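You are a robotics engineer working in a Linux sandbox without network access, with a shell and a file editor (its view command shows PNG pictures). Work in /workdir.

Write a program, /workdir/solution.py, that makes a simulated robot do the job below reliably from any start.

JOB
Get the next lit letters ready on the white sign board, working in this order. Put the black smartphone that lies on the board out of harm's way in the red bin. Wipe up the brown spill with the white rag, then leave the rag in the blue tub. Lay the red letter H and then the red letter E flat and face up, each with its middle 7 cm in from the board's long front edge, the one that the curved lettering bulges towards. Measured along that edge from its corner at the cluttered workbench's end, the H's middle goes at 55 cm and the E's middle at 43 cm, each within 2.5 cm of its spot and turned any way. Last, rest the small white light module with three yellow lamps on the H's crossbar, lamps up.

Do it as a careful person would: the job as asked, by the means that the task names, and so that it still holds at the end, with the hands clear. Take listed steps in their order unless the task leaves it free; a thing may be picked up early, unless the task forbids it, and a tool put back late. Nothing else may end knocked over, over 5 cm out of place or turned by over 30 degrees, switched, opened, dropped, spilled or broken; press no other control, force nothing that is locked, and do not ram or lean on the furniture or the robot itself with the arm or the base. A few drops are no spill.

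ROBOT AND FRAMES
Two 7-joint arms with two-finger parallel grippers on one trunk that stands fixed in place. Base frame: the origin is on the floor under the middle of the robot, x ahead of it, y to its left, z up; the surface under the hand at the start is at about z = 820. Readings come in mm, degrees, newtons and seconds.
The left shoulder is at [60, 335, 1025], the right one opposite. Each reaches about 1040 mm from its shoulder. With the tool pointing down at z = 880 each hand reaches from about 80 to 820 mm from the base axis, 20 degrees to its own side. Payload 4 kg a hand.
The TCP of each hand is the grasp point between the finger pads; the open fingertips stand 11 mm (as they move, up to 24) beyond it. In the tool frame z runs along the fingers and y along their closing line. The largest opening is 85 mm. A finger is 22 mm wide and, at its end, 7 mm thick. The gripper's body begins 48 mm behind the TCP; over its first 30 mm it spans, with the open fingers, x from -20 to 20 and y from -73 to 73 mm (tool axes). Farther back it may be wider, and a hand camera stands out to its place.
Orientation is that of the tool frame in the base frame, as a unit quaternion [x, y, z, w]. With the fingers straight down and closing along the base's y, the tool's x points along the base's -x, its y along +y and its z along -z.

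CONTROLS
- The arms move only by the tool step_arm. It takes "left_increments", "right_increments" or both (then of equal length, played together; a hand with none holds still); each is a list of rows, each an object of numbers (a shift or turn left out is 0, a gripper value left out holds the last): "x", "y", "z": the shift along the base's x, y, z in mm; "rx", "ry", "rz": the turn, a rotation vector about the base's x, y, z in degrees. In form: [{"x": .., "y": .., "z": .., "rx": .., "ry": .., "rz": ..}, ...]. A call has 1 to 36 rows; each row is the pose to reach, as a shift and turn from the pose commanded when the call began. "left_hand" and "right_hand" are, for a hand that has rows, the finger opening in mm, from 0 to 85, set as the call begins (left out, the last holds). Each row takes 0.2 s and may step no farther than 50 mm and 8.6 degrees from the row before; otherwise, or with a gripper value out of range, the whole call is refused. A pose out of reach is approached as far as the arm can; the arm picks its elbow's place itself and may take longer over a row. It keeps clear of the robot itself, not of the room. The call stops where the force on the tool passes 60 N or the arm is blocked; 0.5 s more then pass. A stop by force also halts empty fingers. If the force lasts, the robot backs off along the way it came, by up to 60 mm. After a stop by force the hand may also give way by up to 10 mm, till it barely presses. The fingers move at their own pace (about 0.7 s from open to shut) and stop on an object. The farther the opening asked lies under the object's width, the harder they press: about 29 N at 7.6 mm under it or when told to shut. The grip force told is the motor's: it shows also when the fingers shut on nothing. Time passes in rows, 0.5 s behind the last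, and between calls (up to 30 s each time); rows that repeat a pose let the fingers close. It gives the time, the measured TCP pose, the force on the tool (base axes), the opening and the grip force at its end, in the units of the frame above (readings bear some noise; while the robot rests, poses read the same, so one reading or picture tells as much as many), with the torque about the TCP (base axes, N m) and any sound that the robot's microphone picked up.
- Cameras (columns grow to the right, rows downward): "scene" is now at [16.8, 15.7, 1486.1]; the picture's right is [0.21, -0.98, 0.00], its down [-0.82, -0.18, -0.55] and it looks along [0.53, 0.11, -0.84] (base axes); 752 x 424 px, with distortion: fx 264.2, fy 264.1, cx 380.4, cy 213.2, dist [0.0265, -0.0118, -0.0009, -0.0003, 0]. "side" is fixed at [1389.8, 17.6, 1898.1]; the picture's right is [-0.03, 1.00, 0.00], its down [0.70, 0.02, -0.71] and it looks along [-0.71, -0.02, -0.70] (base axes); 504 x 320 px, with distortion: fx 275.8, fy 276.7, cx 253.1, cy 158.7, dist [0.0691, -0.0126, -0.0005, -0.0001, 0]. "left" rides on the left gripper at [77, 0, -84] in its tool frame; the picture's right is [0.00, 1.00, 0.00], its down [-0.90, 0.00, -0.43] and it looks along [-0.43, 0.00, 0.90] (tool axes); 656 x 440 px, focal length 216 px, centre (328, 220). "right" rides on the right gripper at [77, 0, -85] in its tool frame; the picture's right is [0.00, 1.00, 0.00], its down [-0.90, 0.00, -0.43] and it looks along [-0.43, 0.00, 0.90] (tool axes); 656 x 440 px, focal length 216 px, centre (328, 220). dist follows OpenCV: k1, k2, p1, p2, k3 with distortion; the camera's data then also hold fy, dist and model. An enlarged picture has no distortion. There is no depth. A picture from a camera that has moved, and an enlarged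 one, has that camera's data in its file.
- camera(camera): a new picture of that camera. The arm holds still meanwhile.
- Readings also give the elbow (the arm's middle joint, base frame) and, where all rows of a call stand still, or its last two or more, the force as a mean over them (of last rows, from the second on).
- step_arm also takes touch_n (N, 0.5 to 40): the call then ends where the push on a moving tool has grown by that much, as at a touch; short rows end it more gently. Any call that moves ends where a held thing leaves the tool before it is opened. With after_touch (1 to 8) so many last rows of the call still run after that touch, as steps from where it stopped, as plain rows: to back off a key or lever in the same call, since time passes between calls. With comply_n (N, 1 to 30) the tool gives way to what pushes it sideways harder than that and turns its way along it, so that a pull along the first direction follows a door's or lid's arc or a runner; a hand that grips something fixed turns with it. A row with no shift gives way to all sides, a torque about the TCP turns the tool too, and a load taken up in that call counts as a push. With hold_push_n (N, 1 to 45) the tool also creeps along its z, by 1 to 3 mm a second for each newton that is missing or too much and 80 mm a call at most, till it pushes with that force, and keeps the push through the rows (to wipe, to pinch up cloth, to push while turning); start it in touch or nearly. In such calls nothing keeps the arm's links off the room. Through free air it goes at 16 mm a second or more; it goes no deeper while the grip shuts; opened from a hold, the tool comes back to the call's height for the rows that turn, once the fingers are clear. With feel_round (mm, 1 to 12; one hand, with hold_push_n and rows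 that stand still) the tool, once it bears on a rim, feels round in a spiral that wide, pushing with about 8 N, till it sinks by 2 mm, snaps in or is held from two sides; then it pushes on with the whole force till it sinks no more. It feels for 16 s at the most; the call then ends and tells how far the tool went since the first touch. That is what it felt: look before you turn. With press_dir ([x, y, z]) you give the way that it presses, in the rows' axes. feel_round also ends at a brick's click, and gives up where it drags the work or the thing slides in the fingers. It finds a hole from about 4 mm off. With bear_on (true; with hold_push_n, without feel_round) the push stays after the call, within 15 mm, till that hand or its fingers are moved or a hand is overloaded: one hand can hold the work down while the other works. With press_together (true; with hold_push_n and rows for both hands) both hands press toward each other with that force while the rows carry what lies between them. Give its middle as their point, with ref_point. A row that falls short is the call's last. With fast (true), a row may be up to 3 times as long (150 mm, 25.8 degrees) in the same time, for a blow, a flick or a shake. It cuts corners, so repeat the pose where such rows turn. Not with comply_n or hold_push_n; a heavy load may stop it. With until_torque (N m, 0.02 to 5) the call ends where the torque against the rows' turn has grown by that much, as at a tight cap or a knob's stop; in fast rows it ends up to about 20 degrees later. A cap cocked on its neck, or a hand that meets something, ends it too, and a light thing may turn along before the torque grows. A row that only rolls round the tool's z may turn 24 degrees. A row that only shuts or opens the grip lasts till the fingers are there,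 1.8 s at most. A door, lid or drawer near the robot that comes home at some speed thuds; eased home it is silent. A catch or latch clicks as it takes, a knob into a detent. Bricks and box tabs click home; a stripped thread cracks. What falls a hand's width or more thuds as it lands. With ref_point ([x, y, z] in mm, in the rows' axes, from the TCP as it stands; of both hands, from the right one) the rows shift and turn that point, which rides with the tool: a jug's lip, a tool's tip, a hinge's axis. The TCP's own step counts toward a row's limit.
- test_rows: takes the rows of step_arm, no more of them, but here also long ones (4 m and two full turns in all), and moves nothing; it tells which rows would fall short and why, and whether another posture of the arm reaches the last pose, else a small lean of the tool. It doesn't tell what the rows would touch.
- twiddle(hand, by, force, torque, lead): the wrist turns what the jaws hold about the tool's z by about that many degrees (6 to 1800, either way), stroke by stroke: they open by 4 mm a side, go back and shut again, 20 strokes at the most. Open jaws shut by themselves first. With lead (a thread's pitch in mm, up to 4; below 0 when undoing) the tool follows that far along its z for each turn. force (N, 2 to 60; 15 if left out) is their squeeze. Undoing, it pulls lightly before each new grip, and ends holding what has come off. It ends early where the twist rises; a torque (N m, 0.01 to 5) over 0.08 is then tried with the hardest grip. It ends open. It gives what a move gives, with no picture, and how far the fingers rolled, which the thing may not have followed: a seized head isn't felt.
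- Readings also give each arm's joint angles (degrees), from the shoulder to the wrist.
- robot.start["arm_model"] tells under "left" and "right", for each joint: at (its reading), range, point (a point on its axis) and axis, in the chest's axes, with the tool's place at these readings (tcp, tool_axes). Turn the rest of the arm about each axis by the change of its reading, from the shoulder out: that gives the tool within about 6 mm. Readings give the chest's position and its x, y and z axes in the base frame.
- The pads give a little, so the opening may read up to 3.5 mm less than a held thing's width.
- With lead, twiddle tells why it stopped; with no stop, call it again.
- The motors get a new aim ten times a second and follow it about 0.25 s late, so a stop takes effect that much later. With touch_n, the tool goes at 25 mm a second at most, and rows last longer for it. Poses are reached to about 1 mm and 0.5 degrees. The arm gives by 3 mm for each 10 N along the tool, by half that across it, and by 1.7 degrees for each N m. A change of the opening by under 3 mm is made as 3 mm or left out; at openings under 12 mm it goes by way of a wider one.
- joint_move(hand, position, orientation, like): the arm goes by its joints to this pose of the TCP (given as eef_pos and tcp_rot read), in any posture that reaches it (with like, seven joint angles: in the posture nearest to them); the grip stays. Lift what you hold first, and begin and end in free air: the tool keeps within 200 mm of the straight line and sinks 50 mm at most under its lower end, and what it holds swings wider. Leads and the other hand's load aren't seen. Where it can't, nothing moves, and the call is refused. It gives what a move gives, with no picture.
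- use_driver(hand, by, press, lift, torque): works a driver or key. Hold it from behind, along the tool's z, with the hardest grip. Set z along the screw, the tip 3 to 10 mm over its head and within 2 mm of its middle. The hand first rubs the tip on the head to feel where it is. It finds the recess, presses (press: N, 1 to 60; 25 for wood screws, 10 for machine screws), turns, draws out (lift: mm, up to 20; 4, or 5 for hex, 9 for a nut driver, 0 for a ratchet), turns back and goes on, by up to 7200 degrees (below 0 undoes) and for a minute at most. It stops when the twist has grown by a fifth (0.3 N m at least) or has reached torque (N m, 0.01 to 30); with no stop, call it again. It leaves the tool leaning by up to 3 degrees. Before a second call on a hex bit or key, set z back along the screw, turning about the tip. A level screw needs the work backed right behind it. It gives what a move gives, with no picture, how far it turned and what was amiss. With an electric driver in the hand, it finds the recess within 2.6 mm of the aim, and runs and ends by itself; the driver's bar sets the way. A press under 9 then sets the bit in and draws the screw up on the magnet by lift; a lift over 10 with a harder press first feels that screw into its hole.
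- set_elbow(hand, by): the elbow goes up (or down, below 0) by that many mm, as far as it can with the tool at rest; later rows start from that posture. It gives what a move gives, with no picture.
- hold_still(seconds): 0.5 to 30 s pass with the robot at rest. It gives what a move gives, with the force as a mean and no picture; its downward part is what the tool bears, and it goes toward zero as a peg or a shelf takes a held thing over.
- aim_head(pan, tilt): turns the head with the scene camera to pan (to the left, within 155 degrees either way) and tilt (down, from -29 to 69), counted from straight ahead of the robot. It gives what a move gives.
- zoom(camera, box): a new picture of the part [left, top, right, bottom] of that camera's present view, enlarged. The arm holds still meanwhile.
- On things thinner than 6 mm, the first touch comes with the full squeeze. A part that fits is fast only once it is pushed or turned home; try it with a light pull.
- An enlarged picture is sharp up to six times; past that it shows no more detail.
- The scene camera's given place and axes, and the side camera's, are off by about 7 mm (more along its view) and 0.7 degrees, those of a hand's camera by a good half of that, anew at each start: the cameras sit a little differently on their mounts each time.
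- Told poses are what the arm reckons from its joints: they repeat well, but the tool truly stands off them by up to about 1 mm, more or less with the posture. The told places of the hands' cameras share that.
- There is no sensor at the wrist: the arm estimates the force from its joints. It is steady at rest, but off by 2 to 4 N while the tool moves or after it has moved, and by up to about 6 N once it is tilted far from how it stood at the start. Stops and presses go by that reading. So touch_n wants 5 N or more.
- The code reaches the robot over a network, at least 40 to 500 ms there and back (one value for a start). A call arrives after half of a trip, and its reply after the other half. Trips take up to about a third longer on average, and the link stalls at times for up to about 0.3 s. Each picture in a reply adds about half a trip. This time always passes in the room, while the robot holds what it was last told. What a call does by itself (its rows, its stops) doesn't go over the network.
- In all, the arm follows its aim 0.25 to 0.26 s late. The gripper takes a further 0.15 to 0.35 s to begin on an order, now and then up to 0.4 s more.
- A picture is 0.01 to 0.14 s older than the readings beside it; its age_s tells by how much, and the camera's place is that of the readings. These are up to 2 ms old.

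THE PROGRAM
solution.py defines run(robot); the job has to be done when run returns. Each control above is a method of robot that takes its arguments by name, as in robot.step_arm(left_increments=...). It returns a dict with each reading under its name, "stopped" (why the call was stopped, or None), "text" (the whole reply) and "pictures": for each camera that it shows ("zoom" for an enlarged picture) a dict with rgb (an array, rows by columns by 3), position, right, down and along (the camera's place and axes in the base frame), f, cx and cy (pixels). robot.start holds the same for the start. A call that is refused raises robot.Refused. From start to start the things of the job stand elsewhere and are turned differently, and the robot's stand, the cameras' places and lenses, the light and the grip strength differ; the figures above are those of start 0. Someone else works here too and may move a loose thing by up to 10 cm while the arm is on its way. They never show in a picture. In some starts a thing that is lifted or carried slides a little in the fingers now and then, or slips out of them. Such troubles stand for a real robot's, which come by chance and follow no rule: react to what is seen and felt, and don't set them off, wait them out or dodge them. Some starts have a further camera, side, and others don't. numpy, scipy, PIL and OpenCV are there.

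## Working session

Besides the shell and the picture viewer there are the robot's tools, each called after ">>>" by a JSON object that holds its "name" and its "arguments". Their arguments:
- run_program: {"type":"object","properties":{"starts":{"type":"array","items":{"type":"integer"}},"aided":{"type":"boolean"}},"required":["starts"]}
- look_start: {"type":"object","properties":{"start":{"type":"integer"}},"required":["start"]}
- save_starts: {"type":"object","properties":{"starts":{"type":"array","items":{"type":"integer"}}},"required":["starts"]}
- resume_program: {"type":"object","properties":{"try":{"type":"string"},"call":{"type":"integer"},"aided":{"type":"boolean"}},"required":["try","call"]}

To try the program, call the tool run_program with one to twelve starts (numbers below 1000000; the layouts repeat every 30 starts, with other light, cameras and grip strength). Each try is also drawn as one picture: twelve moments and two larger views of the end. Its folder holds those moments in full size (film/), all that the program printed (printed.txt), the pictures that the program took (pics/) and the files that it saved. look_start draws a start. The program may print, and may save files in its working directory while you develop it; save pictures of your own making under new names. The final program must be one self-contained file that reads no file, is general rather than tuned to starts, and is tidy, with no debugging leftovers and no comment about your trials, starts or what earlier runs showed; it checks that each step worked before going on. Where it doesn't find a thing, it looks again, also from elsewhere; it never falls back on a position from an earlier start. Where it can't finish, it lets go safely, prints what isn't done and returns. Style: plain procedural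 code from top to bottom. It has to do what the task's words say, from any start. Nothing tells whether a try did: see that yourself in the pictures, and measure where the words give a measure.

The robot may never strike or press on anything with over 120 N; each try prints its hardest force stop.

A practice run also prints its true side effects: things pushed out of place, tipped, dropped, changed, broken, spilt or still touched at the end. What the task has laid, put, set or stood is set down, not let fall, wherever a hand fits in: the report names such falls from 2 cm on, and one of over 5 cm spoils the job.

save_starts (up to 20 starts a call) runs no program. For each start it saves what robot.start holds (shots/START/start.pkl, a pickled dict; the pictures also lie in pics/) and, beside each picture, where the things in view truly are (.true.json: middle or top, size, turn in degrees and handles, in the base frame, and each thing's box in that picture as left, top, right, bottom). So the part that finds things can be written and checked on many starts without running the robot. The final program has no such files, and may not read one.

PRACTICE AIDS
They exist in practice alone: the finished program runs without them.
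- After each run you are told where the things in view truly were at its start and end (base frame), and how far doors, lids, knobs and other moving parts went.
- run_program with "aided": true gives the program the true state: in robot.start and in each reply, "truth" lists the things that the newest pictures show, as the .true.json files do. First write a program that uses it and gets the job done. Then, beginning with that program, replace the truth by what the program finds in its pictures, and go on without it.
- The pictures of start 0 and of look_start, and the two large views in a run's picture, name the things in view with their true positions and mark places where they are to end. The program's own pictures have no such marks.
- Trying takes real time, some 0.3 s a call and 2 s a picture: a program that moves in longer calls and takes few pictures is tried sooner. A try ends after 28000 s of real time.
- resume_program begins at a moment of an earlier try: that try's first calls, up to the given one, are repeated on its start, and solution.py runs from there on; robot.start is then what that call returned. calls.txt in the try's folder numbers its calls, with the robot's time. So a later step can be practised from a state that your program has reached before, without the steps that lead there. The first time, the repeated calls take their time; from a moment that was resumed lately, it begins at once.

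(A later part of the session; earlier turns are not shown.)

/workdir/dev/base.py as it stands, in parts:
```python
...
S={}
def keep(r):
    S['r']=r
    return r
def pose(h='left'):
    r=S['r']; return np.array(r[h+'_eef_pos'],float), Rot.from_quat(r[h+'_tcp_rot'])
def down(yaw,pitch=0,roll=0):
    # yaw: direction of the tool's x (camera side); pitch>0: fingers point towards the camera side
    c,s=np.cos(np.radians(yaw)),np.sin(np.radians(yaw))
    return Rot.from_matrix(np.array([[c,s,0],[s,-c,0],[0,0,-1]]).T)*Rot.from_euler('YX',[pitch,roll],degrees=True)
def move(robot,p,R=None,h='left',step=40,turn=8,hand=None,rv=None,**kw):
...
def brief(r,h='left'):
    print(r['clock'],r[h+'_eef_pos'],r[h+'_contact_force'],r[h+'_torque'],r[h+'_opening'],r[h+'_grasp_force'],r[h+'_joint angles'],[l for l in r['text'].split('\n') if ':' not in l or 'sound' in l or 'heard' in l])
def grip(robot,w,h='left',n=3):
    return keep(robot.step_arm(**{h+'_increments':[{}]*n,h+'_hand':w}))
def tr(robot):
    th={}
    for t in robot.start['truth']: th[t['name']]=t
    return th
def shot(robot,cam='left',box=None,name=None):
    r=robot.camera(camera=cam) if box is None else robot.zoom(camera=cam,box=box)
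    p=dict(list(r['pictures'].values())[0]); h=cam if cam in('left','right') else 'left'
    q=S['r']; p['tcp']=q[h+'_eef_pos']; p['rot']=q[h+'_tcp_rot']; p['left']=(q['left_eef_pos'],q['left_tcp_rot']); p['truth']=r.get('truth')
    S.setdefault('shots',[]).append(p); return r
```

>>> {"name": "run_program", "arguments": {"starts": [14,44], "aided": true}}

```text
start 14: the program ran to its end; ended at 42 s after 20 calls; force stops 0; side effects: none; picture: runs/007_start14/film.png
truly, at the start (base frame, mm): black smartphone middle [621.0, 427.0, 825.0], turned -73.0 degrees; parts bin middle [525.0, 614.0, 883.0], turned -105.0 degrees; white rag middle [505.0, 198.0, 827.0], its own corners [[437.0, 193.0, 822.0], [458.0, 168.0, 821.0], [540.0, 141.0, 821.0], [508.0, 139.0, 827.0]], 52% lying open; blue plastic tub middle [661.0, 193.0, 843.0], turned 96.0 degrees; red letter h middle [297.0, 640.0, 825.0], turned -90.0 degrees; sign board top [590.0, 250.0, 820.0], turned -90.0 degrees; red letter e middle [242.0, 497.0, 825.0], turned -90.0 degrees; light module middle [426.0, 273.0, 822.0], turned 172.0 degrees; curled blue liner scrap middle [355.0, -69.0, 834.0], its own corners [[388.0, -142.0, 837.0], [385.0, -39.0, 829.0], [389.0, -37.0, 827.0], [388.0, -137.0, 837.0]], 66% lying open; self-adhesive light strip middle [484.0, -40.0, 829.0], its own corners [[452.0, -45.0, 821.0], [831.0, 95.0, 823.0], [831.0, 95.0, 829.0], [451.0, -50.0, 821.0]], 98% lying open; blue backing liner middle [485.0, -40.0, 829.0], its own corners [[412.0, -29.0, 826.0], [830.0, 96.0, 823.0], [830.0, 96.0, 829.0], [411.0, -33.0, 822.0]], 99% lying open
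truly, at the end (base frame, mm): black smartphone middle [519.0, 616.0, 830.0], turned -105.0 degrees; parts bin middle [526.0, 614.0, 883.0], turned -105.0 degrees; white rag middle [505.0, 198.0, 827.0], its own corners [[437.0, 193.0, 822.0], [458.0, 168.0, 821.0], [540.0, 141.0, 821.0], [508.0, 139.0, 827.0]], 52% lying open; blue plastic tub middle [661.0, 193.0, 843.0], turned 96.0 degrees; red letter h middle [297.0, 640.0, 825.0], turned -90.0 degrees; sign board top [590.0, 250.0, 820.0], turned -90.0 degrees; red letter e middle [242.0, 497.0, 825.0], turned -90.0 degrees; light module middle [426.0, 273.0, 822.0], turned 172.0 degrees; curled blue liner scrap middle [355.0, -69.0, 834.0], its own corners [[388.0, -142.0, 837.0], [385.0, -39.0, 829.0], [389.0, -37.0, 827.0], [388.0, -137.0, 837.0]], 66% lying open
truly, parts that move: black smartphone side button slides from 0 (shut) to 1 (open) mm: -0 at the start, -0 to -0 on the way, -0 at the end
12.0 [617.8, 426.0, 834.9] [-0.2, -0.1, -0.1] [-0.08, -0.09, -0.01] 85.1 0.1 [-16.0, 46.8, -11.4, 76.9, 9.9, 57.1, -14.3] []
14.3 [617.7, 425.7, 835.5] [-0.7, -0.1, -0.3] [0.05, -0.15, 0.04] 74.0 24.7 [-16.1, 46.7, -11.5, 77.0, 9.8, 57.1, -14.1] []
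    black smartphone [621.0, 427.0, 825.0] -73.0 0 [820.0, 830.0]
    parts bin [525.0, 614.0, 883.0] -105.0 0 [820.0, 947.0]
19.3 [617.7, 426.1, 850.0] [0.1, 0.7, -1.6] [-0.06, 0.04, -0.07] 74.0 25.3 [-16.2, 45.6, -11.6, 76.2, 9.5, 59.0, -13.9] []
    black smartphone [621.0, 427.0, 839.0] -73.0 0 [835.0, 844.0]
    parts bin [525.0, 614.0, 883.0] -105.0 0 [820.0, 947.0]
24.2 [618.0, 425.7, 1000.0] [-0.2, 0.0, -2.4] [-0.02, -0.03, 0.07] 74.0 25.0 [-16.5, 38.2, -13.6, 61.4, 8.4, 81.2, -12.5] []
    black smartphone [621.0, 427.0, 989.0] -73.0 0 [985.0, 994.0]
    parts bin [525.0, 614.0, 883.0] -105.0 0 [820.0, 947.0]
    black smartphone [518.0, 615.0, 989.0] -105.0 0 [984.0, 994.0]
    parts bin [525.0, 614.0, 883.0] -105.0 0 [820.0, 947.0]
MOVE [515. 617. 835.] stopped in row 33 (left hand): the force on the tool changed by as much as was asked; the commanded pose now lies on the row's line, as far along as the tool got
35.4 [515.5, 616.6, 845.9] [0.2, -0.9, -1.8] [0.11, -0.11, 0.03] 74.0 25.2 [-42.5, 43.5, -17.7, 83.0, 14.6, 55.5, 36.0] []
    black smartphone [519.0, 616.0, 830.0] -105.0 1 [824.0, 836.0]
    parts bin [526.0, 614.0, 883.0] -105.0 0 [820.0, 947.0]
37.7 [515.6, 616.7, 846.0] [0.1, -0.6, 0.3] [0.12, -0.08, 0.0] 77.7 0.0 [-42.5, 43.6, -17.7, 83.0, 14.6, 55.6, 36.0] []
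42.0 [515.4, 616.4, 1000.0] [-0.5, -0.5, -0.6] [0.11, -0.15, -0.01] 77.7 0.1 [-42.3, 34.9, -19.0, 68.2, 11.0, 78.8, 39.3] []
    black smartphone [519.0, 616.0, 830.0] -105.0 0 [824.0, 835.0]
    parts bin [526.0, 614.0, 883.0] -105.0 0 [820.0, 947.0]

start 44: the program ran to its end; ended at 43 s after 20 calls; force stops 0; side effects: none; picture: runs/007_start44/film.png
truly, at the start (base frame, mm): black smartphone middle [621.0, 427.0, 825.0], turned -73.0 degrees; parts bin middle [525.0, 614.0, 883.0], turned -105.0 degrees; white rag middle [505.0, 198.0, 827.0], its own corners [[437.0, 193.0, 822.0], [458.0, 168.0, 821.0], [540.0, 141.0, 821.0], [508.0, 139.0, 827.0]], 52% lying open; blue plastic tub middle [661.0, 193.0, 843.0], turned 96.0 degrees; red letter h middle [297.0, 640.0, 825.0], turned -90.0 degrees; sign board top [590.0, 250.0, 820.0], turned -90.0 degrees; red letter e middle [242.0, 497.0, 825.0], turned -90.0 degrees; light module middle [426.0, 273.0, 822.0], turned 172.0 degrees; blue backing liner middle [485.0, -40.0, 829.0], its own corners [[412.0, -29.0, 826.0], [830.0, 96.0, 823.0], [830.0, 96.0, 829.0], [411.0, -33.0, 822.0]], 99% lying open; self-adhesive light strip middle [484.0, -40.0, 829.0], its own corners [[452.0, -45.0, 821.0], [831.0, 95.0, 823.0], [831.0, 95.0, 829.0], [451.0, -50.0, 821.0]], 98% lying open; curled blue liner scrap middle [355.0, -69.0, 834.0], its own corners [[388.0, -142.0, 837.0], [385.0, -39.0, 829.0], [389.0, -37.0, 827.0], [388.0, -137.0, 837.0]], 66% lying open
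truly, at the end (base frame, mm): black smartphone middle [519.0, 616.0, 830.0], turned -105.0 degrees; parts bin middle [526.0, 614.0, 883.0], turned -105.0 degrees; white rag middle [505.0, 198.0, 827.0], its own corners [[437.0, 193.0, 822.0], [458.0, 168.0, 821.0], [540.0, 141.0, 821.0], [508.0, 139.0, 827.0]], 52% lying open; blue plastic tub middle [661.0, 193.0, 843.0], turned 96.0 degrees; red letter h middle [297.0, 640.0, 825.0], turned -90.0 degrees; sign board top [590.0, 250.0, 820.0], turned -90.0 degrees; red letter e middle [242.0, 497.0, 825.0], turned -90.0 degrees; light module middle [426.0, 273.0, 822.0], turned 172.0 degrees; curled blue liner scrap middle [355.0, -69.0, 834.0], its own corners [[388.0, -142.0, 837.0], [385.0, -39.0, 829.0], [389.0, -37.0, 827.0], [388.0, -137.0, 837.0]], 66% lying open
truly, parts that move: black smartphone side button slides from 0 (shut) to 1 (open) mm: -0 at the start, -0 to -0 on the way, -0 at the end
12.1 [618.2, 425.6, 835.6] [-0.1, -1.2, -0.1] [0.13, 0.03, 0.05] 85.2 0.0 [-15.3, 46.8, -10.2, 76.6, 8.8, 57.4, -13.6] []
14.6 [617.7, 425.7, 835.7] [-1.6, -1.9, 0.7] [0.4, -0.38, 0.06] 73.9 41.1 [-15.2, 46.7, -10.1, 76.8, 8.9, 57.3, -13.7] []
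    black smartphone [621.0, 426.0, 825.0] -73.0 0 [820.0, 830.0]
    parts bin [525.0, 614.0, 883.0] -105.0 0 [820.0, 947.0]
19.6 [617.3, 426.0, 849.8] [-0.7, 0.3, -3.0] [0.0, -0.1, -0.02] 73.9 41.3 [-15.3, 45.6, -10.2, 76.0, 8.6, 59.3, -13.5] []
    black smartphone [620.0, 426.0, 839.0] -73.0 0 [834.0, 844.0]
    parts bin [525.0, 614.0, 883.0] -105.0 0 [820.0, 947.0]
24.5 [617.6, 425.6, 999.6] [-0.1, 0.1, -3.2] [0.05, -0.12, 0.03] 73.9 41.7 [-14.8, 38.0, -10.4, 61.3, 6.6, 81.3, -11.6] []
    black smartphone [621.0, 426.0, 989.0] -73.0 0 [984.0, 994.0]
    parts bin [525.0, 614.0, 883.0] -105.0 0 [820.0, 947.0]
    black smartphone [518.0, 616.0, 989.0] -105.0 0 [984.0, 994.0]
    parts bin [525.0, 614.0, 883.0] -105.0 0 [820.0, 947.0]
MOVE [515. 617. 835.] stopped in row 33 (left hand): the force on the tool changed by as much as was asked; the commanded pose now lies on the row's line, as far along as the tool got
36.1 [515.8, 616.8, 840.4] [0.4, -1.6, -1.3] [0.25, 0.0, 0.05] 73.9 41.7 [-41.4, 43.9, -16.3, 83.1, 14.2, 55.1, 36.1] []
    black smartphone [519.0, 616.0, 830.0] -105.0 0 [824.0, 835.0]
    parts bin [526.0, 614.0, 883.0] -105.0 0 [820.0, 947.0]
38.5 [515.6, 616.9, 840.5] [-0.2, -1.0, -2.3] [0.15, -0.05, 0.1] 77.3 0.0 [-41.8, 44.1, -16.6, 82.8, 13.8, 55.3, 36.5] []
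42.9 [514.9, 616.6, 1000.3] [-0.7, -1.5, -0.9] [0.17, 0.07, -0.04] 77.3 0.0 [-41.8, 34.5, -17.9, 68.6, 10.4, 78.3, 39.8] []
    black smartphone [519.0, 616.0, 830.0] -105.0 0 [824.0, 835.0]
    parts bin [526.0, 614.0, 883.0] -105.0 0 [820.0, 947.0]
```

```bash
cd /workdir; cat dev/base.py > solution.py; cat >> solution.py <<'E'
def unit(a): return np.array([np.cos(np.radians(a)),np.sin(np.radians(a)),0])
def ph(r,tag=''):
    p,R=pose()
    for t in r.get('truth',[]):
        if t['name'] in('black smartphone',): print(tag,S['r']['clock'],np.round(p),'rel',np.round(R.inv().apply(np.array(t['centre'])-p),1),t['yaw'],t['tilt'],S['r']['left_opening'],S['r']['left_grasp_force'])
def run(robot):
    keep(robot.start)
    th=tr(robot)
    r=move(robot,[330,-330,1150],h='right')
    p=np.array(th['black smartphone']['centre']); y=th['black smartphone']['yaw']+90
    g=p-3*unit(y)
    move(robot,[500,400,1050],down(y))
    move(robot,[g[0],g[1],870],down(y))
    move(robot,[g[0],g[1],835.5],down(y),step=5); 
    ph(grip(robot,0,n=6))
    ph(move(robot,[g[0],g[1],850],down(y),step=3))
    ph(move(robot,[g[0],g[1],900],down(y),step=15))
    ph(move(robot,[g[0],g[1],1000],down(y),step=15))
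    for k in range(2):
        ph(move(robot,[400,200,1000],down(y),step=25))
        ph(move(robot,[400,200,900],down(y),step=15))
        ph(move(robot,[500,300,950],down(y-60),step=25))
        ph(move(robot,[500,300,1000],down(y,30),step=25))
        ph(move(robot,[g[0],g[1],1000],down(y),step=25))
    ph(move(robot,[g[0],g[1],860],down(y),step=15))
    ph(move(robot,[g[0],g[1],830],down(y),step=3,touch_n=6))
    ph(grip(robot,85,n=6))
E
```

```text
(no output)
```

>>> {"name": "run_program", "arguments": {"starts": [14,74,104,134,164,194], "aided": true}}

```text
start 14: the program ran to its end; ended at 55 s after 21 calls; force stops 0; side effects: none; picture: runs/008_start14/film.png
truly, at the start (base frame, mm): black smartphone middle [621.0, 427.0, 825.0], turned -73.0 degrees; parts bin middle [525.0, 614.0, 883.0], turned -105.0 degrees; white rag middle [505.0, 198.0, 827.0], its own corners [[437.0, 193.0, 822.0], [458.0, 168.0, 821.0], [540.0, 141.0, 821.0], [508.0, 139.0, 827.0]], 52% lying open; blue plastic tub middle [661.0, 193.0, 843.0], turned 96.0 degrees; red letter h middle [297.0, 640.0, 825.0], turned -90.0 degrees; sign board top [590.0, 250.0, 820.0], turned -90.0 degrees; red letter e middle [242.0, 497.0, 825.0], turned -90.0 degrees; light module middle [426.0, 273.0, 822.0], turned 172.0 degrees; curled blue liner scrap middle [355.0, -69.0, 834.0], its own corners [[388.0, -142.0, 837.0], [385.0, -39.0, 829.0], [389.0, -37.0, 827.0], [388.0, -137.0, 837.0]], 66% lying open; self-adhesive light strip middle [484.0, -40.0, 829.0], its own corners [[452.0, -45.0, 821.0], [831.0, 95.0, 823.0], [831.0, 95.0, 829.0], [451.0, -50.0, 821.0]], 98% lying open; blue backing liner middle [485.0, -40.0, 829.0], its own corners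 [[412.0, -29.0, 826.0], [830.0, 96.0, 823.0], [830.0, 96.0, 829.0], [411.0, -33.0, 822.0]], 99% lying open
truly, at the end (base frame, mm): black smartphone middle [621.0, 427.0, 825.0], turned -73.0 degrees; parts bin middle [525.0, 614.0, 883.0], turned -105.0 degrees; white rag middle [505.0, 198.0, 827.0], its own corners [[437.0, 193.0, 822.0], [458.0, 168.0, 821.0], [540.0, 141.0, 821.0], [508.0, 139.0, 827.0]], 52% lying open; blue plastic tub middle [661.0, 193.0, 843.0], turned 96.0 degrees; red letter h middle [297.0, 640.0, 825.0], turned -90.0 degrees; sign board top [590.0, 250.0, 820.0], turned -90.0 degrees; red letter e middle [242.0, 497.0, 825.0], turned -90.0 degrees; light module middle [426.0, 273.0, 822.0], turned 172.0 degrees; silver foil pouch middle [906.0, 410.0, 823.0]; curled blue liner scrap middle [355.0, -69.0, 834.0], its own corners [[388.0, -142.0, 837.0], [385.0, -39.0, 829.0], [389.0, -37.0, 827.0], [388.0, -137.0, 837.0]], 66% lying open; light strip reel middle [859.0, 51.0, 826.0], turned -90.0 degrees
 14.3 [618. 426. 836.] rel [ 3.5 -0.3 10.5] -73.0 0 74.0 24.7
 16.1 [618. 426. 851.] rel [ 2.9 -0.1 10.9] -73.0 0 74.0 24.9
 17.7 [618. 426. 900.] rel [ 2.9  0.2 10.4] -73.0 0 74.0 24.8
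 19.8 [ 618.  426. 1000.] rel [ 2.8  0.1 10.9] -73.0 0 74.0 24.8
 23.2 [ 400.  200. 1000.] rel [ 3.6 -0.2 10.5] -73.0 0 74.0 24.6
 25.4 [400. 200. 900.] rel [ 3.3 -0.3 10.6] -73.0 0 74.0 24.4
 27.8 [500. 301. 949.] rel [ 3.6  0.3 11.1] -133.0 0 74.0 24.7
 31.2 [ 501.  299. 1001.] rel [ 2.8  0.  10.4] -73.0 30 74.0 24.6
 34.1 [ 617.  426. 1001.] rel [ 3.6  0.4 10.9] -73.0 0 74.0 24.8
 37.5 [ 399.  200. 1001.] rel [ 3.4  0.5 10.7] -73.0 0 74.0 24.6
 39.7 [400. 200. 900.] rel [ 3.7 -0.1 10.5] -73.0 0 74.0 24.2
 42.0 [500. 300. 951.] rel [ 3.3  0.3 10.6] -133.0 0 74.0 24.4
 44.7 [ 500.  300. 1001.] rel [ 3.7 -0.3 11.1] -73.0 30 74.0 24.7
 46.9 [ 618.  426. 1001.] rel [ 3.2  0.2 10.6] -73.0 0 74.0 24.5
 49.7 [618. 426. 860.] rel [ 3.1 -0.  13.3] -73.0 1 74.0 24.5
MOVE [618. 426. 830.] stopped in row 10 (left hand): the force on the tool changed by as much as was asked; the commanded pose now lies on the row's line, as far along as the tool got
 52.5 [618. 426. 839.] rel [ 3.2  0.3 13.7] -73.0 0 74.0 25.1
 54.9 [618. 426. 839.] rel [ 3.1  0.2 13.7] -73.0 0 85.1 0.0

start 74: the program ran to its end; ended at 57 s after 21 calls; force stops 0; side effects: none; picture: runs/008_start74/film.png
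truly, at the start (base frame, mm): black smartphone middle [621.0, 427.0, 825.0], turned -73.0 degrees; parts bin middle [525.0, 614.0, 883.0], turned -105.0 degrees; white rag middle [505.0, 198.0, 827.0], its own corners [[437.0, 193.0, 822.0], [458.0, 168.0, 821.0], [540.0, 141.0, 821.0], [508.0, 139.0, 827.0]], 52% lying open; blue plastic tub middle [661.0, 193.0, 843.0], turned 96.0 degrees; red letter h middle [297.0, 640.0, 825.0], turned -90.0 degrees; sign board top [590.0, 250.0, 820.0], turned -90.0 degrees; red letter e middle [242.0, 498.0, 825.0], turned -90.0 degrees; light module middle [426.0, 273.0, 822.0], turned 172.0 degrees; curled blue liner scrap middle [355.0, -69.0, 834.0], its own corners [[388.0, -142.0, 837.0], [385.0, -39.0, 829.0], [389.0, -37.0, 827.0], [388.0, -137.0, 837.0]], 66% lying open; self-adhesive light strip middle [484.0, -40.0, 829.0], its own corners [[452.0, -45.0, 821.0], [831.0, 95.0, 823.0], [831.0, 95.0, 829.0], [451.0, -49.0, 821.0]], 98% lying open; blue backing liner middle [485.0, -40.0, 829.0], its own corners [[412.0, -29.0, 826.0], [830.0, 96.0, 823.0], [830.0, 96.0, 829.0], [411.0, -33.0, 822.0]], 99% lying open
truly, at the end (base frame, mm): black smartphone middle [595.0, 377.0, 825.0], turned -76.0 degrees; parts bin middle [525.0, 614.0, 883.0], turned -105.0 degrees; white rag middle [505.0, 198.0, 827.0], its own corners [[437.0, 193.0, 822.0], [458.0, 168.0, 821.0], [540.0, 141.0, 821.0], [508.0, 139.0, 827.0]], 52% lying open; blue plastic tub middle [661.0, 193.0, 843.0], turned 96.0 degrees; red letter h middle [297.0, 640.0, 825.0], turned -90.0 degrees; sign board top [590.0, 250.0, 820.0], turned -90.0 degrees; red letter e middle [242.0, 498.0, 825.0], turned -90.0 degrees; light module middle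 [426.0, 273.0, 822.0], turned 172.0 degrees; silver foil pouch middle [906.0, 410.0, 823.0]; curled blue liner scrap middle [355.0, -69.0, 834.0], its own corners [[388.0, -142.0, 837.0], [385.0, -39.0, 829.0], [389.0, -37.0, 827.0], [388.0, -137.0, 837.0]], 66% lying open; light strip reel middle [859.0, 51.0, 826.0], turned -90.0 degrees
 18.8 [621. 427. 845.] rel [-36.6  33.9  20.1] -71.0 0 19.7 33.8
 20.4 [620. 427. 853.] rel [-38.4  40.5  28.3] -75.0 0 0.0 31.5
 22.6 [618. 426. 900.] rel [-36.4  40.2  75.8] -75.0 0 0.0 31.9
 24.7 [ 618.  426. 1000.] rel [-36.   40.  175.3] -75.0 0 0.0 32.2
 28.1 [ 400.  200. 1000.] rel [ 238.7 -111.9  174.7] -75.0 0 0.0 32.2
 30.1 [400. 200. 900.] rel [ 238.5 -112.4   74.6] -75.0 0 0.0 32.3
 32.4 [500. 300. 950.] rel [  17.  -121.2  124.2] -75.0 0 0.0 32.4
 35.0 [ 500.  300. 1000.] rel [ 10.9 -45.9 208.6] -75.0 0 0.0 32.3
 37.1 [ 618.  427. 1000.] rel [-36.9  39.6 175.2] -75.0 0 0.0 31.8
 40.4 [ 399.  200. 1000.] rel [ 237.8 -112.5  176.7] -75.0 0 0.0 32.4
 42.4 [400. 200. 900.] rel [ 238.2 -111.9   74.7] -75.0 0 0.0 32.6
 44.9 [500. 300. 949.] rel [  16.5 -121.2  124.2] -75.0 0 0.0 32.2
 47.5 [ 500.  300. 1000.] rel [ 10.9 -45.6 208.2] -75.0 0 0.0 31.6
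 49.8 [ 618.  426. 1000.] rel [-35.9  40.2 174.6] -75.0 0 0.0 31.9
 52.4 [618. 426. 860.] rel [-36.3  39.9  34.7] -75.0 0 0.0 32.5
MOVE [618. 426. 830.] stopped in row 5 (left hand): the force on the tool changed by as much as was asked; the commanded pose now lies on the row's line, as far along as the tool got
 54.0 [618. 426. 854.] rel [-36.3  39.9  28.6] -75.0 0 0.0 32.3
 56.7 [618. 426. 854.] rel [-36.1  40.2  28.6] -76.0 0 84.7 0.0

start 104: the program ran to its end; ended at 51 s after 21 calls; force stops 0; side effects: none; picture: runs/008_start104/film.png
truly, at the start (base frame, mm): black smartphone middle [621.0, 427.0, 825.0], turned -73.0 degrees; parts bin middle [525.0, 614.0, 883.0], turned -105.0 degrees; white rag middle [505.0, 198.0, 827.0], its own corners [[437.0, 193.0, 822.0], [458.0, 168.0, 821.0], [540.0, 141.0, 821.0], [508.0, 139.0, 827.0]], 52% lying open; blue plastic tub middle [661.0, 193.0, 843.0], turned 96.0 degrees; red letter h middle [297.0, 640.0, 825.0], turned -90.0 degrees; sign board top [590.0, 250.0, 820.0], turned -90.0 degrees; red letter e middle [242.0, 497.0, 825.0], turned -90.0 degrees; light module middle [426.0, 273.0, 822.0], turned 172.0 degrees; curled blue liner scrap middle [355.0, -69.0, 834.0], its own corners [[388.0, -142.0, 837.0], [385.0, -39.0, 829.0], [389.0, -37.0, 827.0], [388.0, -137.0, 837.0]], 66% lying open; self-adhesive light strip middle [484.0, -40.0, 829.0], its own corners [[452.0, -45.0, 821.0], [831.0, 95.0, 823.0], [831.0, 95.0, 829.0], [451.0, -50.0, 821.0]], 98% lying open; blue backing liner middle [485.0, -40.0, 829.0], its own corners [[412.0, -29.0, 826.0], [830.0, 96.0, 823.0], [830.0, 96.0, 829.0], [411.0, -33.0, 822.0]], 99% lying open
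truly, at the end (base frame, mm): black smartphone middle [621.0, 428.0, 825.0], turned -73.0 degrees; parts bin middle [525.0, 614.0, 883.0], turned -105.0 degrees; white rag middle [505.0, 198.0, 827.0], its own corners [[437.0, 193.0, 822.0], [458.0, 168.0, 821.0], [540.0, 141.0, 821.0], [508.0, 139.0, 827.0]], 52% lying open; blue plastic tub middle [661.0, 193.0, 843.0], turned 96.0 degrees; red letter h middle [297.0, 640.0, 825.0], turned -90.0 degrees; sign board top [590.0, 250.0, 820.0], turned -90.0 degrees; red letter e middle [242.0, 497.0, 825.0], turned -90.0 degrees; light module middle [426.0, 273.0, 822.0], turned 172.0 degrees; silver foil pouch middle [906.0, 410.0, 823.0]; curled blue liner scrap middle [355.0, -69.0, 834.0], its own corners [[388.0, -142.0, 837.0], [385.0, -39.0, 829.0], [389.0, -37.0, 827.0], [388.0, -137.0, 837.0]], 66% lying open; light strip reel middle [859.0, 51.0, 826.0], turned -90.0 degrees
 15.0 [618. 426. 837.] rel [ 3.2 -0.7 11.8] -73.0 0 73.8 21.9
 16.6 [619. 426. 850.] rel [ 2.4 -0.2 12.3] -73.0 0 73.8 21.7
 18.0 [618. 425. 900.] rel [ 3.3 -0.7 12.1] -73.0 0 73.8 21.4
 19.9 [ 618.  426. 1000.] rel [ 2.7 -0.1 12.2] -73.0 0 73.8 21.5
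 23.1 [ 400.  200. 1000.] rel [ 2.5  0.2 11.9] -73.0 0 73.8 22.2
 25.1 [400. 200. 900.] rel [ 3. -0. 12.] -73.0 0 73.8 21.9
 27.2 [500. 301. 950.] rel [ 2.9 -0.6 12.2] -133.0 0 73.8 21.8
 29.7 [ 500.  300. 1000.] rel [ 2.9 -0.5 11.4] -73.0 30 73.8 21.3
 31.7 [ 618.  426. 1000.] rel [ 2.9 -0.2 11.6] -73.0 0 73.8 21.5
 35.0 [ 400.  200. 1000.] rel [ 3.   0.1 12.4] -73.0 0 73.8 21.9
 36.9 [400. 200. 900.] rel [ 3.  -0.3 11.7] -73.0 0 73.8 22.3
 39.1 [501. 301. 950.] rel [ 2.8 -0.5 12.2] -133.0 0 73.8 21.9
 41.5 [ 500.  300. 1000.] rel [ 3.4 -0.6 11.7] -73.0 30 73.8 21.6
 43.4 [ 619.  426. 1000.] rel [ 2.6 -0.4 12.4] -73.0 0 73.8 21.8
 46.0 [618. 426. 860.] rel [ 3.3 -0.6 12.1] -73.0 0 73.8 22.5
MOVE [618. 426. 830.] stopped in row 10 (left hand): the force on the tool changed by as much as was asked; the commanded pose now lies on the row's line, as far along as the tool got
 48.6 [618. 426. 837.] rel [ 3.2 -0.6 11.9] -73.0 0 73.8 21.8
 50.8 [618. 426. 837.] rel [ 3.2 -0.7 12. ] -73.0 0 85.0 0.0

start 134: the program ran to its end; ended at 49 s after 21 calls; force stops 0; side effects: phone was dropped, not set down; rag was laid on the spill, not wiped over it; black smartphone was let fall 11 cm into its place; picture: runs/008_start134/film.png
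truly, at the start (base frame, mm): black smartphone middle [621.0, 427.0, 825.0], turned -73.0 degrees; parts bin middle [525.0, 614.0, 883.0], turned -105.0 degrees; white rag middle [505.0, 198.0, 827.0], its own corners [[437.0, 193.0, 822.0], [458.0, 168.0, 821.0], [540.0, 141.0, 821.0], [508.0, 139.0, 827.0]], 52% lying open; blue plastic tub middle [661.0, 193.0, 843.0], turned 96.0 degrees; red letter h middle [297.0, 640.0, 825.0], turned -90.0 degrees; sign board top [590.0, 250.0, 820.0], turned -90.0 degrees; red letter e middle [242.0, 497.0, 825.0], turned -90.0 degrees; light module middle [426.0, 273.0, 822.0], turned 172.0 degrees; curled blue liner scrap middle [355.0, -69.0, 834.0], its own corners [[388.0, -142.0, 837.0], [385.0, -39.0, 829.0], [389.0, -37.0, 827.0], [388.0, -137.0, 837.0]], 66% lying open; self-adhesive light strip middle [484.0, -40.0, 829.0], its own corners [[452.0, -45.0, 821.0], [831.0, 95.0, 823.0], [831.0, 95.0, 829.0], [451.0, -50.0, 821.0]], 98% lying open; blue backing liner middle [485.0, -40.0, 829.0], its own corners [[412.0, -29.0, 826.0], [830.0, 96.0, 823.0], [830.0, 96.0, 829.0], [411.0, -33.0, 822.0]], 99% lying open
truly, at the end (base frame, mm): black smartphone middle [531.0, 184.0, 829.0], turned 60.0 degrees; parts bin middle [525.0, 614.0, 883.0], turned -105.0 degrees; white rag middle [504.0, 186.0, 823.0], its own corners [[434.0, 191.0, 821.0], [452.0, 160.0, 822.0], [531.0, 126.0, 822.0], [499.0, 129.0, 829.0]], 52% lying open; blue plastic tub middle [692.0, 176.0, 843.0], turned 99.0 degrees; red letter h middle [297.0, 640.0, 825.0], turned -90.0 degrees; sign board top [590.0, 250.0, 820.0], turned -90.0 degrees; red letter e middle [242.0, 497.0, 825.0], turned -90.0 degrees; light module middle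 [426.0, 273.0, 822.0], turned 172.0 degrees; silver foil pouch middle [906.0, 410.0, 823.0]; curled blue liner scrap middle [355.0, -69.0, 834.0], its own corners [[388.0, -142.0, 837.0], [385.0, -39.0, 829.0], [389.0, -37.0, 827.0], [388.0, -137.0, 837.0]], 66% lying open; light strip reel middle [859.0, 51.0, 826.0], turned -90.0 degrees
 13.3 [618. 426. 835.] rel [ 3.2  0.2 10.3] -73.0 0 74.0 42.0
 14.9 [618. 426. 850.] rel [ 2.7 -0.2 10.3] -73.0 0 74.0 42.5
 16.3 [618. 426. 900.] rel [ 2.7  0.2 10.4] -73.0 0 74.0 42.5
 18.4 [ 618.  426. 1000.] rel [ 2.8  0.  10.8] -73.0 0 74.0 42.4
 21.6 [ 400.  200. 1000.] rel [ 3.   0.3 10.4] -73.0 0 74.0 42.8
 23.6 [400. 200. 900.] rel [ 2.7 -0.5 10.7] -73.0 0 74.0 42.5
 25.8 [500. 300. 950.] rel [ 2.8 -0.3 10.8] -133.0 0 74.0 42.6
 28.2 [ 501.  300. 1000.] rel [ 2.6  0.2 10.8] -73.0 30 74.0 42.3
 30.1 [ 618.  426. 1000.] rel [ 2.5 -0.1 10.8] -73.0 0 74.0 42.6
 33.3 [ 399.  200. 1000.] rel [ 2.8 -0.2 18.1] -73.0 2 74.0 42.0
 35.3 [400. 199. 900.] rel [ 2.2  0.  17.6] -73.0 2 74.0 41.4
 37.6 [500. 301. 950.] rel [ 2.5  0.1 17.8] -133.0 1 74.0 41.6
MOVE [ 500  300 1000] stopped in row 6 (left hand): the held thing left the tool; the commanded pose is now the measured one
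 39.5 [500. 300. 982.] rel [-11.4 123.3 150.2] 59.0 177 23.6 0.0
 41.6 [618. 426. 999.] rel [-154.2  205.5  171. ] 60.0 177 0.0 32.8
 44.2 [618. 426. 860.] rel [-154.6  205.4   30.6] 60.0 177 0.0 33.0
MOVE [618. 426. 830.] stopped in row 8 (left hand): the force on the tool changed by as much as was asked; the commanded pose now lies on the row's line, as far along as the tool got
 46.4 [618. 426. 844.] rel [-154.4  205.6   14.5] 60.0 177 0.0 33.2
 49.2 [618. 426. 844.] rel [-154.5  205.5   14.7] 60.0 177 85.2 0.1

start 164: the program ran to its end; ended at 52 s after 21 calls; force stops 0; side effects: none; picture: runs/008_start164/film.png
truly, at the start (base frame, mm): black smartphone middle [621.0, 427.0, 825.0], turned -73.0 degrees; parts bin middle [525.0, 614.0, 883.0], turned -105.0 degrees; white rag middle [505.0, 198.0, 827.0], its own corners [[437.0, 193.0, 822.0], [458.0, 168.0, 821.0], [540.0, 141.0, 821.0], [508.0, 139.0, 827.0]], 52% lying open; blue plastic tub middle [661.0, 193.0, 843.0], turned 96.0 degrees; red letter h middle [297.0, 640.0, 825.0], turned -90.0 degrees; sign board top [590.0, 250.0, 820.0], turned -90.0 degrees; red letter e middle [242.0, 497.0, 825.0], turned -90.0 degrees; light module middle [426.0, 273.0, 822.0], turned 172.0 degrees; curled blue liner scrap middle [355.0, -69.0, 834.0], its own corners [[388.0, -142.0, 837.0], [385.0, -39.0, 829.0], [389.0, -37.0, 827.0], [388.0, -137.0, 837.0]], 66% lying open; self-adhesive light strip middle [484.0, -40.0, 829.0], its own corners [[452.0, -45.0, 821.0], [831.0, 95.0, 823.0], [831.0, 95.0, 829.0], [451.0, -50.0, 821.0]], 98% lying open; blue backing liner middle [485.0, -40.0, 829.0], its own corners [[412.0, -29.0, 826.0], [830.0, 96.0, 823.0], [830.0,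 96.0, 829.0], [411.0, -33.0, 822.0]], 99% lying open
truly, at the end (base frame, mm): black smartphone middle [621.0, 427.0, 825.0], turned -73.0 degrees; parts bin middle [525.0, 614.0, 883.0], turned -105.0 degrees; white rag middle [505.0, 198.0, 827.0], its own corners [[437.0, 193.0, 822.0], [458.0, 168.0, 821.0], [540.0, 141.0, 821.0], [508.0, 139.0, 827.0]], 52% lying open; blue plastic tub middle [661.0, 193.0, 843.0], turned 96.0 degrees; red letter h middle [297.0, 640.0, 825.0], turned -90.0 degrees; sign board top [590.0, 250.0, 820.0], turned -90.0 degrees; red letter e middle [242.0, 497.0, 825.0], turned -90.0 degrees; light module middle [426.0, 273.0, 822.0], turned 172.0 degrees; silver foil pouch middle [906.0, 410.0, 823.0]; curled blue liner scrap middle [355.0, -69.0, 834.0], its own corners [[388.0, -142.0, 837.0], [385.0, -39.0, 829.0], [389.0, -37.0, 827.0], [388.0, -137.0, 837.0]], 66% lying open; light strip reel middle [859.0, 51.0, 826.0], turned -90.0 degrees
 14.1 [618. 426. 836.] rel [ 3.6  0.3 11. ] -73.0 0 74.0 30.8
 15.8 [618. 427. 850.] rel [ 2.8  0.4 11. ] -73.0 0 74.0 30.7
 17.3 [618. 427. 900.] rel [ 2.9  0.5 11.4] -73.0 0 74.0 30.7
 19.4 [ 618.  426. 1001.] rel [ 2.9  0.2 11.9] -73.0 0 74.0 30.8
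 22.8 [ 399.  200. 1000.] rel [ 2.9  0.1 11.4] -73.0 0 74.0 30.9
 24.9 [400. 200. 900.] rel [ 3.7 -0.1 11.9] -73.0 0 74.0 29.9
 27.2 [500. 301. 950.] rel [ 2.7 -0.3 11.2] -133.0 0 74.0 30.6
 29.9 [ 500.  300. 1001.] rel [ 3.   0.5 11.7] -73.0 30 74.0 30.8
 32.0 [ 618.  426. 1001.] rel [ 3.1  0.3 11.6] -73.0 0 74.0 30.2
 35.3 [ 399.  200. 1000.] rel [ 2.7  0.3 10.8] -73.0 0 74.0 30.7
 37.4 [400. 200. 900.] rel [ 3.3 -0.2 11.5] -73.0 0 74.0 30.6
 39.7 [499. 300. 950.] rel [ 3.6 -0.1 11.7] -133.0 0 74.0 31.0
 42.3 [ 499.  300. 1000.] rel [ 3.2  0.6 12. ] -73.0 30 74.0 30.9
 44.5 [ 618.  426. 1000.] rel [ 3.6 -0.1 11.7] -73.0 0 74.0 31.1
 47.1 [618. 427. 860.] rel [ 2.9  0.5 11.7] -73.0 0 74.0 31.2
MOVE [618. 426. 830.] stopped in row 10 (left hand): the force on the tool changed by as much as was asked; the commanded pose now lies on the row's line, as far along as the tool got
 49.9 [618. 426. 836.] rel [ 3.2  0.4 11.2] -73.0 0 74.0 30.6
 52.2 [618. 426. 836.] rel [ 3.1  0.3 11.1] -73.0 0 85.2 0.1

start 194: the program ran to its end; ended at 54 s after 21 calls; force stops 0; side effects: none; picture: runs/008_start194/film.png
truly, at the start (base frame, mm): black smartphone middle [621.0, 427.0, 825.0], turned -73.0 degrees; parts bin middle [525.0, 614.0, 883.0], turned -105.0 degrees; white rag middle [505.0, 198.0, 827.0], its own corners [[437.0, 193.0, 822.0], [458.0, 168.0, 821.0], [540.0, 141.0, 821.0], [508.0, 139.0, 827.0]], 52% lying open; blue plastic tub middle [661.0, 193.0, 843.0], turned 96.0 degrees; red letter h middle [297.0, 640.0, 825.0], turned -90.0 degrees; sign board top [590.0, 250.0, 820.0], turned -90.0 degrees; red letter e middle [242.0, 498.0, 825.0], turned -90.0 degrees; light module middle [426.0, 273.0, 822.0], turned 172.0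 degrees; curled blue liner scrap middle [355.0, -69.0, 834.0], its own corners [[388.0, -142.0, 837.0], [385.0, -39.0, 829.0], [389.0, -37.0, 827.0], [388.0, -137.0, 837.0]], 66% lying open; self-adhesive light strip middle [484.0, -40.0, 829.0], its own corners [[452.0, -45.0, 821.0], [831.0, 95.0, 823.0], [831.0, 95.0, 829.0], [451.0, -49.0, 821.0]], 98% lying open; blue backing liner middle [485.0, -40.0, 829.0], its own corners [[412.0, -29.0, 826.0], [830.0, 96.0, 823.0], [830.0, 96.0, 829.0], [411.0, -33.0, 822.0]], 99% lying open
truly, at the end (base frame, mm): black smartphone middle [621.0, 427.0, 825.0], turned -73.0 degrees; parts bin middle [525.0, 614.0, 883.0], turned -105.0 degrees; white rag middle [505.0, 198.0, 827.0], its own corners [[437.0, 193.0, 822.0], [458.0, 168.0, 821.0], [540.0, 141.0, 821.0], [508.0, 139.0, 827.0]], 52% lying open; blue plastic tub middle [661.0, 193.0, 843.0], turned 96.0 degrees; red letter h middle [297.0, 640.0, 825.0], turned -90.0 degrees; sign board top [590.0, 250.0, 820.0], turned -90.0 degrees; red letter e middle [242.0, 498.0, 825.0], turned -90.0 degrees; light module middle [426.0, 273.0, 822.0], turned 172.0 degrees; silver foil pouch middle [906.0, 410.0, 823.0]; curled blue liner scrap middle [355.0, -69.0, 834.0], its own corners [[388.0, -142.0, 837.0], [385.0, -39.0, 829.0], [389.0, -37.0, 827.0], [388.0, -137.0, 837.0]], 66% lying open; light strip reel middle [859.0, 51.0, 826.0], turned -90.0 degrees
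 14.6 [618. 426. 836.] rel [ 3.4 -0.3 10.8] -73.0 0 73.9 32.5
 16.4 [618. 426. 850.] rel [ 3.8 -0.2 10.9] -73.0 0 73.9 33.2
 18.0 [618. 426. 900.] rel [ 3.3 -0.2 11.1] -73.0 0 73.9 32.5
 20.2 [ 618.  426. 1000.] rel [ 2.9 -0.5 10.5] -73.0 0 73.9 32.9
 23.6 [ 399.  200. 1000.] rel [ 3.1 -0.2 10.8] -73.0 0 73.9 33.1
 25.8 [400. 200. 900.] rel [ 3.5 -0.3 11.3] -73.0 0 73.9 32.4
 28.2 [500. 300. 950.] rel [ 3.1  0.1 11.2] -133.0 0 73.9 33.4
 30.9 [ 500.  299. 1000.] rel [ 3.5 -1.2 10.6] -73.0 30 73.9 33.1
 33.2 [ 619.  426. 1000.] rel [ 3.5  0.1 11.5] -73.0 0 73.9 32.2
 36.6 [ 400.  200. 1000.] rel [ 3.  -0.  11.5] -73.0 0 73.9 32.7
 38.8 [400. 200. 900.] rel [ 3.3 -0.6 10.7] -73.0 0 73.9 32.1
 41.2 [500. 300. 950.] rel [ 2.7 -0.6 17.7] -133.0 2 73.9 32.0
 44.0 [ 500.  300. 1000.] rel [ 3.3 -0.2 17.9] -73.0 28 73.9 33.1
 46.2 [618. 426. 999.] rel [ 3.5 -0.2 17.4] -73.0 2 73.9 32.2
 49.0 [618. 426. 860.] rel [ 3.3 -0.4 17.6] -73.0 1 73.9 32.8
MOVE [618. 426. 830.] stopped in row 7 (left hand): the force on the tool changed by as much as was asked; the commanded pose now lies on the row's line, as far along as the tool got
 51.3 [618. 426. 844.] rel [ 3.4 -0.4 17.4] -73.0 1 73.9 32.7
 53.7 [618. 426. 844.] rel [ 3.3 -0.4 19.4] -73.0 0 85.1 0.0
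```

```bash
cd /workdir; cat >> dev/base.py <<'E'
def unit(a): return np.array([np.cos(np.radians(a)),np.sin(np.radians(a)),0])
def show(r,*names):
    for t in r.get('truth',[]):
        if t['name'] in names: print('   ',{k:v for k,v in t.items() if k not in('box','size')})
E
cat dev/base.py > solution.py; cat >> solution.py <<'E'
def run(robot):
    keep(robot.start)
    th=tr(robot)
    r=move(robot,[330,-330,1150],h='right')
    g=np.array(th['white rag']['centre']); sp=g+[-38,214,0]
    R=down(90)
    move(robot,[450,350,1050],R)
    move(robot,[sp[0],sp[1]-60,950],R); shot(robot)
    move(robot,[g[0],g[1],880],R,hand=60); shot(robot)
    r=move(robot,[g[0],g[1],835],R,step=4,touch_n=6); brief(r); shot(robot)
    r=keep(robot.step_arm(left_increments=[{}]*10,left_hand=0,hold_push_n=5)); brief(r); print(r['text'].split('\n')[-1]); S['left']=None; show(shot(robot),'white rag')
    r=move(robot,[g[0],g[1],900],R,step=10); brief(r); show(shot(robot),'white rag')
    robot.zoom(camera='side',box=[270,140,390,230])
    r=move(robot,[sp[0],sp[1],900],R,step=20); brief(r); show(shot(robot),'white rag')
    r=move(robot,[sp[0],sp[1],840],R,step=4,touch_n=6); brief(r); show(shot(robot),'white rag')
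    robot.zoom(camera='side',box=[290,140,410,230])
    rows=[{'x':25*np.sin(a),'y':25*np.sin(2*a)*0.8} for a in np.linspace(0,4*np.pi,37)[1:]]
    r=keep(robot.step_arm(left_increments=rows,hold_push_n=8)); brief(r); print(r['text'].split('\n')[-1]); S['left']=None; show(shot(robot),'white rag')
    r=move(robot,[sp[0],sp[1],900],R,step=10); brief(r)
    r=move(robot,[sp[0],sp[1]-100,930],R,step=20); brief(r); show(shot(robot),'white rag')
    robot.zoom(camera='side',box=[290,140,410,230])
E
```

```text
(no output)
```

>>> {"name": "run_program", "arguments": {"starts": [0], "aided": true}}

```text
start 0: the program ran to its end; ended at 49 s after 24 calls; force stops 0; side effects: rag is still touched; picture: runs/009_start0/film.png
truly, at the start (base frame, mm): black smartphone middle [625.0, 476.0, 825.0], turned 41.0 degrees; parts bin middle [569.0, 820.0, 884.0], turned 100.0 degrees; white rag middle [505.0, 248.0, 827.0], its own corners [[437.0, 243.0, 822.0], [458.0, 218.0, 821.0], [540.0, 191.0, 821.0], [508.0, 189.0, 827.0]], 52% lying open; blue plastic tub middle [670.0, 240.0, 843.0], turned -90.0 degrees; red letter h middle [319.0, 612.0, 825.0], turned -90.0 degrees; sign board top [590.0, 300.0, 820.0], turned -90.0 degrees; red letter e middle [261.0, 530.0, 825.0], turned -90.0 degrees; light module middle [314.0, 389.0, 824.0], turned -167.0 degrees; curled blue liner scrap middle [355.0, -19.0, 834.0], its own corners [[388.0, -92.0, 837.0], [385.0, 11.0, 829.0], [389.0, 13.0, 827.0], [388.0, -87.0, 837.0]], 66% lying open; blue backing liner middle [485.0, 10.0, 829.0], its own corners [[412.0, 21.0, 826.0], [830.0, 146.0, 823.0], [830.0, 146.0, 829.0], [411.0, 17.0, 822.0]], 99% lying open; self-adhesive light strip middle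 [484.0, 10.0, 829.0], its own corners [[452.0, 5.0, 821.0], [831.0, 145.0, 823.0], [831.0, 145.0, 829.0], [451.0, 0.0, 821.0]], 98% lying open
truly, at the end (base frame, mm): black smartphone middle [625.0, 476.0, 825.0], turned 41.0 degrees; parts bin middle [569.0, 820.0, 884.0], turned 100.0 degrees; white rag middle [468.0, 364.0, 901.0], its own corners [[437.0, 366.0, 871.0], [446.0, 341.0, 880.0], [489.0, 324.0, 883.0], [493.0, 326.0, 904.0]], 21% lying open; blue plastic tub middle [670.0, 240.0, 843.0], turned -90.0 degrees; red letter h middle [319.0, 612.0, 825.0], turned -90.0 degrees; sign board top [590.0, 300.0, 820.0], turned -90.0 degrees; red letter e middle [261.0, 530.0, 825.0], turned -90.0 degrees; light module middle [314.0, 389.0, 824.0], turned -167.0 degrees; black smartphone side button middle [637.0, 519.0, 825.0], slid to -0.0 (shut 0.0, open 1.0); self-adhesive light strip middle [484.0, 10.0, 829.0], its own corners [[452.0, 5.0, 821.0], [831.0, 145.0, 823.0], [831.0, 145.0, 829.0], [451.0, 0.0, 821.0]], 98% lying open; blue backing liner middle [485.0, 10.0, 829.0], its own corners [[412.0, 21.0, 826.0], [830.0, 146.0, 823.0], [830.0, 146.0, 829.0], [411.0, 17.0, 822.0]], 99% lying open; curled blue liner scrap middle [355.0, -19.0, 834.0], its own corners [[388.0, -92.0, 837.0], [385.0, 11.0, 829.0], [389.0, 13.0, 827.0], [388.0, -87.0, 837.0]], 66% lying open
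truly, parts that move: black smartphone side button slides from 0 (shut) to 1 (open) mm: -0 at the start, -0 to -0 on the way, -0 at the end
, 'lies_open': 0.26}
25.3 [504.4, 248.3, 898.7] [-0.1, -1.4, 0.0] [0.05, -0.02, -0.04] 6.8 9.7 [11.6, 28.3, 1.8, 98.2, -0.8, 53.6, -99.9] []
    {'name': 'white rag', 'centre': [505.0, 248.0, 874.0], 'corners': [[543.0, 253.0, 855.0], [469.0, 276.0, 887.0], [464.0, 252.0, 853.0], [531.0, 205.0, 861.0]], 'top_z': 896.0, 'own_corners': [[464.0, 252.0, 853.0], [483.0, 223.0, 853.0], [531.0, 205.0, 861.0], [529.0, 208.0, 877.0]], 'lies_open': 0.25}
29.6 [466.1, 462.9, 898.3] [-1.2, -0.3, -1.2] [0.1, -0.17, -0.02] 6.8 9.6 [-14.3, 25.6, 5.4, 103.1, -2.8, 51.5, -69.4] []
    {'name': 'white rag', 'centre': [467.0, 462.0, 875.0], 'corners': [[505.0, 467.0, 856.0], [431.0, 490.0, 887.0], [426.0, 466.0, 854.0], [493.0, 419.0, 862.0]], 'top_z': 896.0, 'own_corners': [[426.0, 466.0, 854.0], [444.0, 437.0, 853.0], [493.0, 419.0, 862.0], [491.0, 422.0, 877.0]], 'lies_open': 0.25}
MOVE [467. 462. 840.] stopped in row 15 (left hand): the force on the tool changed by as much as was asked; the commanded pose now lies on the row's line, as far along as the tool got
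34.1 [467.2, 462.9, 849.3] [0.4, 0.0, 1.5] [0.14, -0.04, -0.01] 6.8 9.6 [-15.3, 30.3, 3.9, 106.5, -2.5, 43.2, -69.8] []
    {'name': 'white rag', 'centre': [466.0, 462.0, 828.0], 'corners': [[505.0, 469.0, 820.0], [478.0, 501.0, 834.0], [424.0, 466.0, 820.0], [479.0, 413.0, 820.0]], 'top_z': 847.0, 'own_corners': [[424.0, 466.0, 820.0], [441.0, 436.0, 822.0], [479.0, 413.0, 820.0], [493.0, 424.0, 828.0]], 'lies_open': 0.26}
43.4 [465.5, 459.8, 847.0] [-2.4, -2.5, 9.2] [-0.17, 0.0, 0.08] 6.8 10.3 [-13.8, 30.5, 5.8, 106.8, -4.1, 43.2, -68.4] []
head pan, tilt: [12.2, 56.9]
    {'name': 'white rag', 'centre': [464.0, 458.0, 827.0], 'corners': [[500.0, 462.0, 821.0], [474.0, 499.0, 830.0], [420.0, 461.0, 820.0], [478.0, 407.0, 820.0]], 'top_z': 843.0, 'own_corners': [[420.0, 461.0, 820.0], [434.0, 438.0, 821.0], [478.0, 407.0, 820.0], [486.0, 418.0, 823.0]], 'lies_open': 0.26}
46.0 [467.5, 464.0, 897.5] [-1.3, 0.3, -0.7] [-0.05, -0.19, -0.02] 6.4 9.5 [-13.4, 25.8, 6.8, 103.0, -3.4, 51.4, -68.7] []
48.1 [467.7, 364.3, 927.4] [-1.3, 0.8, -0.4] [-0.17, -0.08, 0.06] 6.4 9.7 [-0.4, 20.8, 5.8, 104.5, -2.2, 54.4, -83.2] []
    {'name': 'white rag', 'centre': [468.0, 364.0, 901.0], 'corners': [[493.0, 326.0, 904.0], [487.0, 398.0, 906.0], [432.0, 385.0, 907.0], [457.0, 334.0, 898.0]], 'top_z': 923.0, 'own_corners': [[437.0, 366.0, 871.0], [446.0, 341.0, 880.0], [489.0, 324.0, 883.0], [493.0, 326.0, 904.0]], 'lies_open': 0.2}
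```

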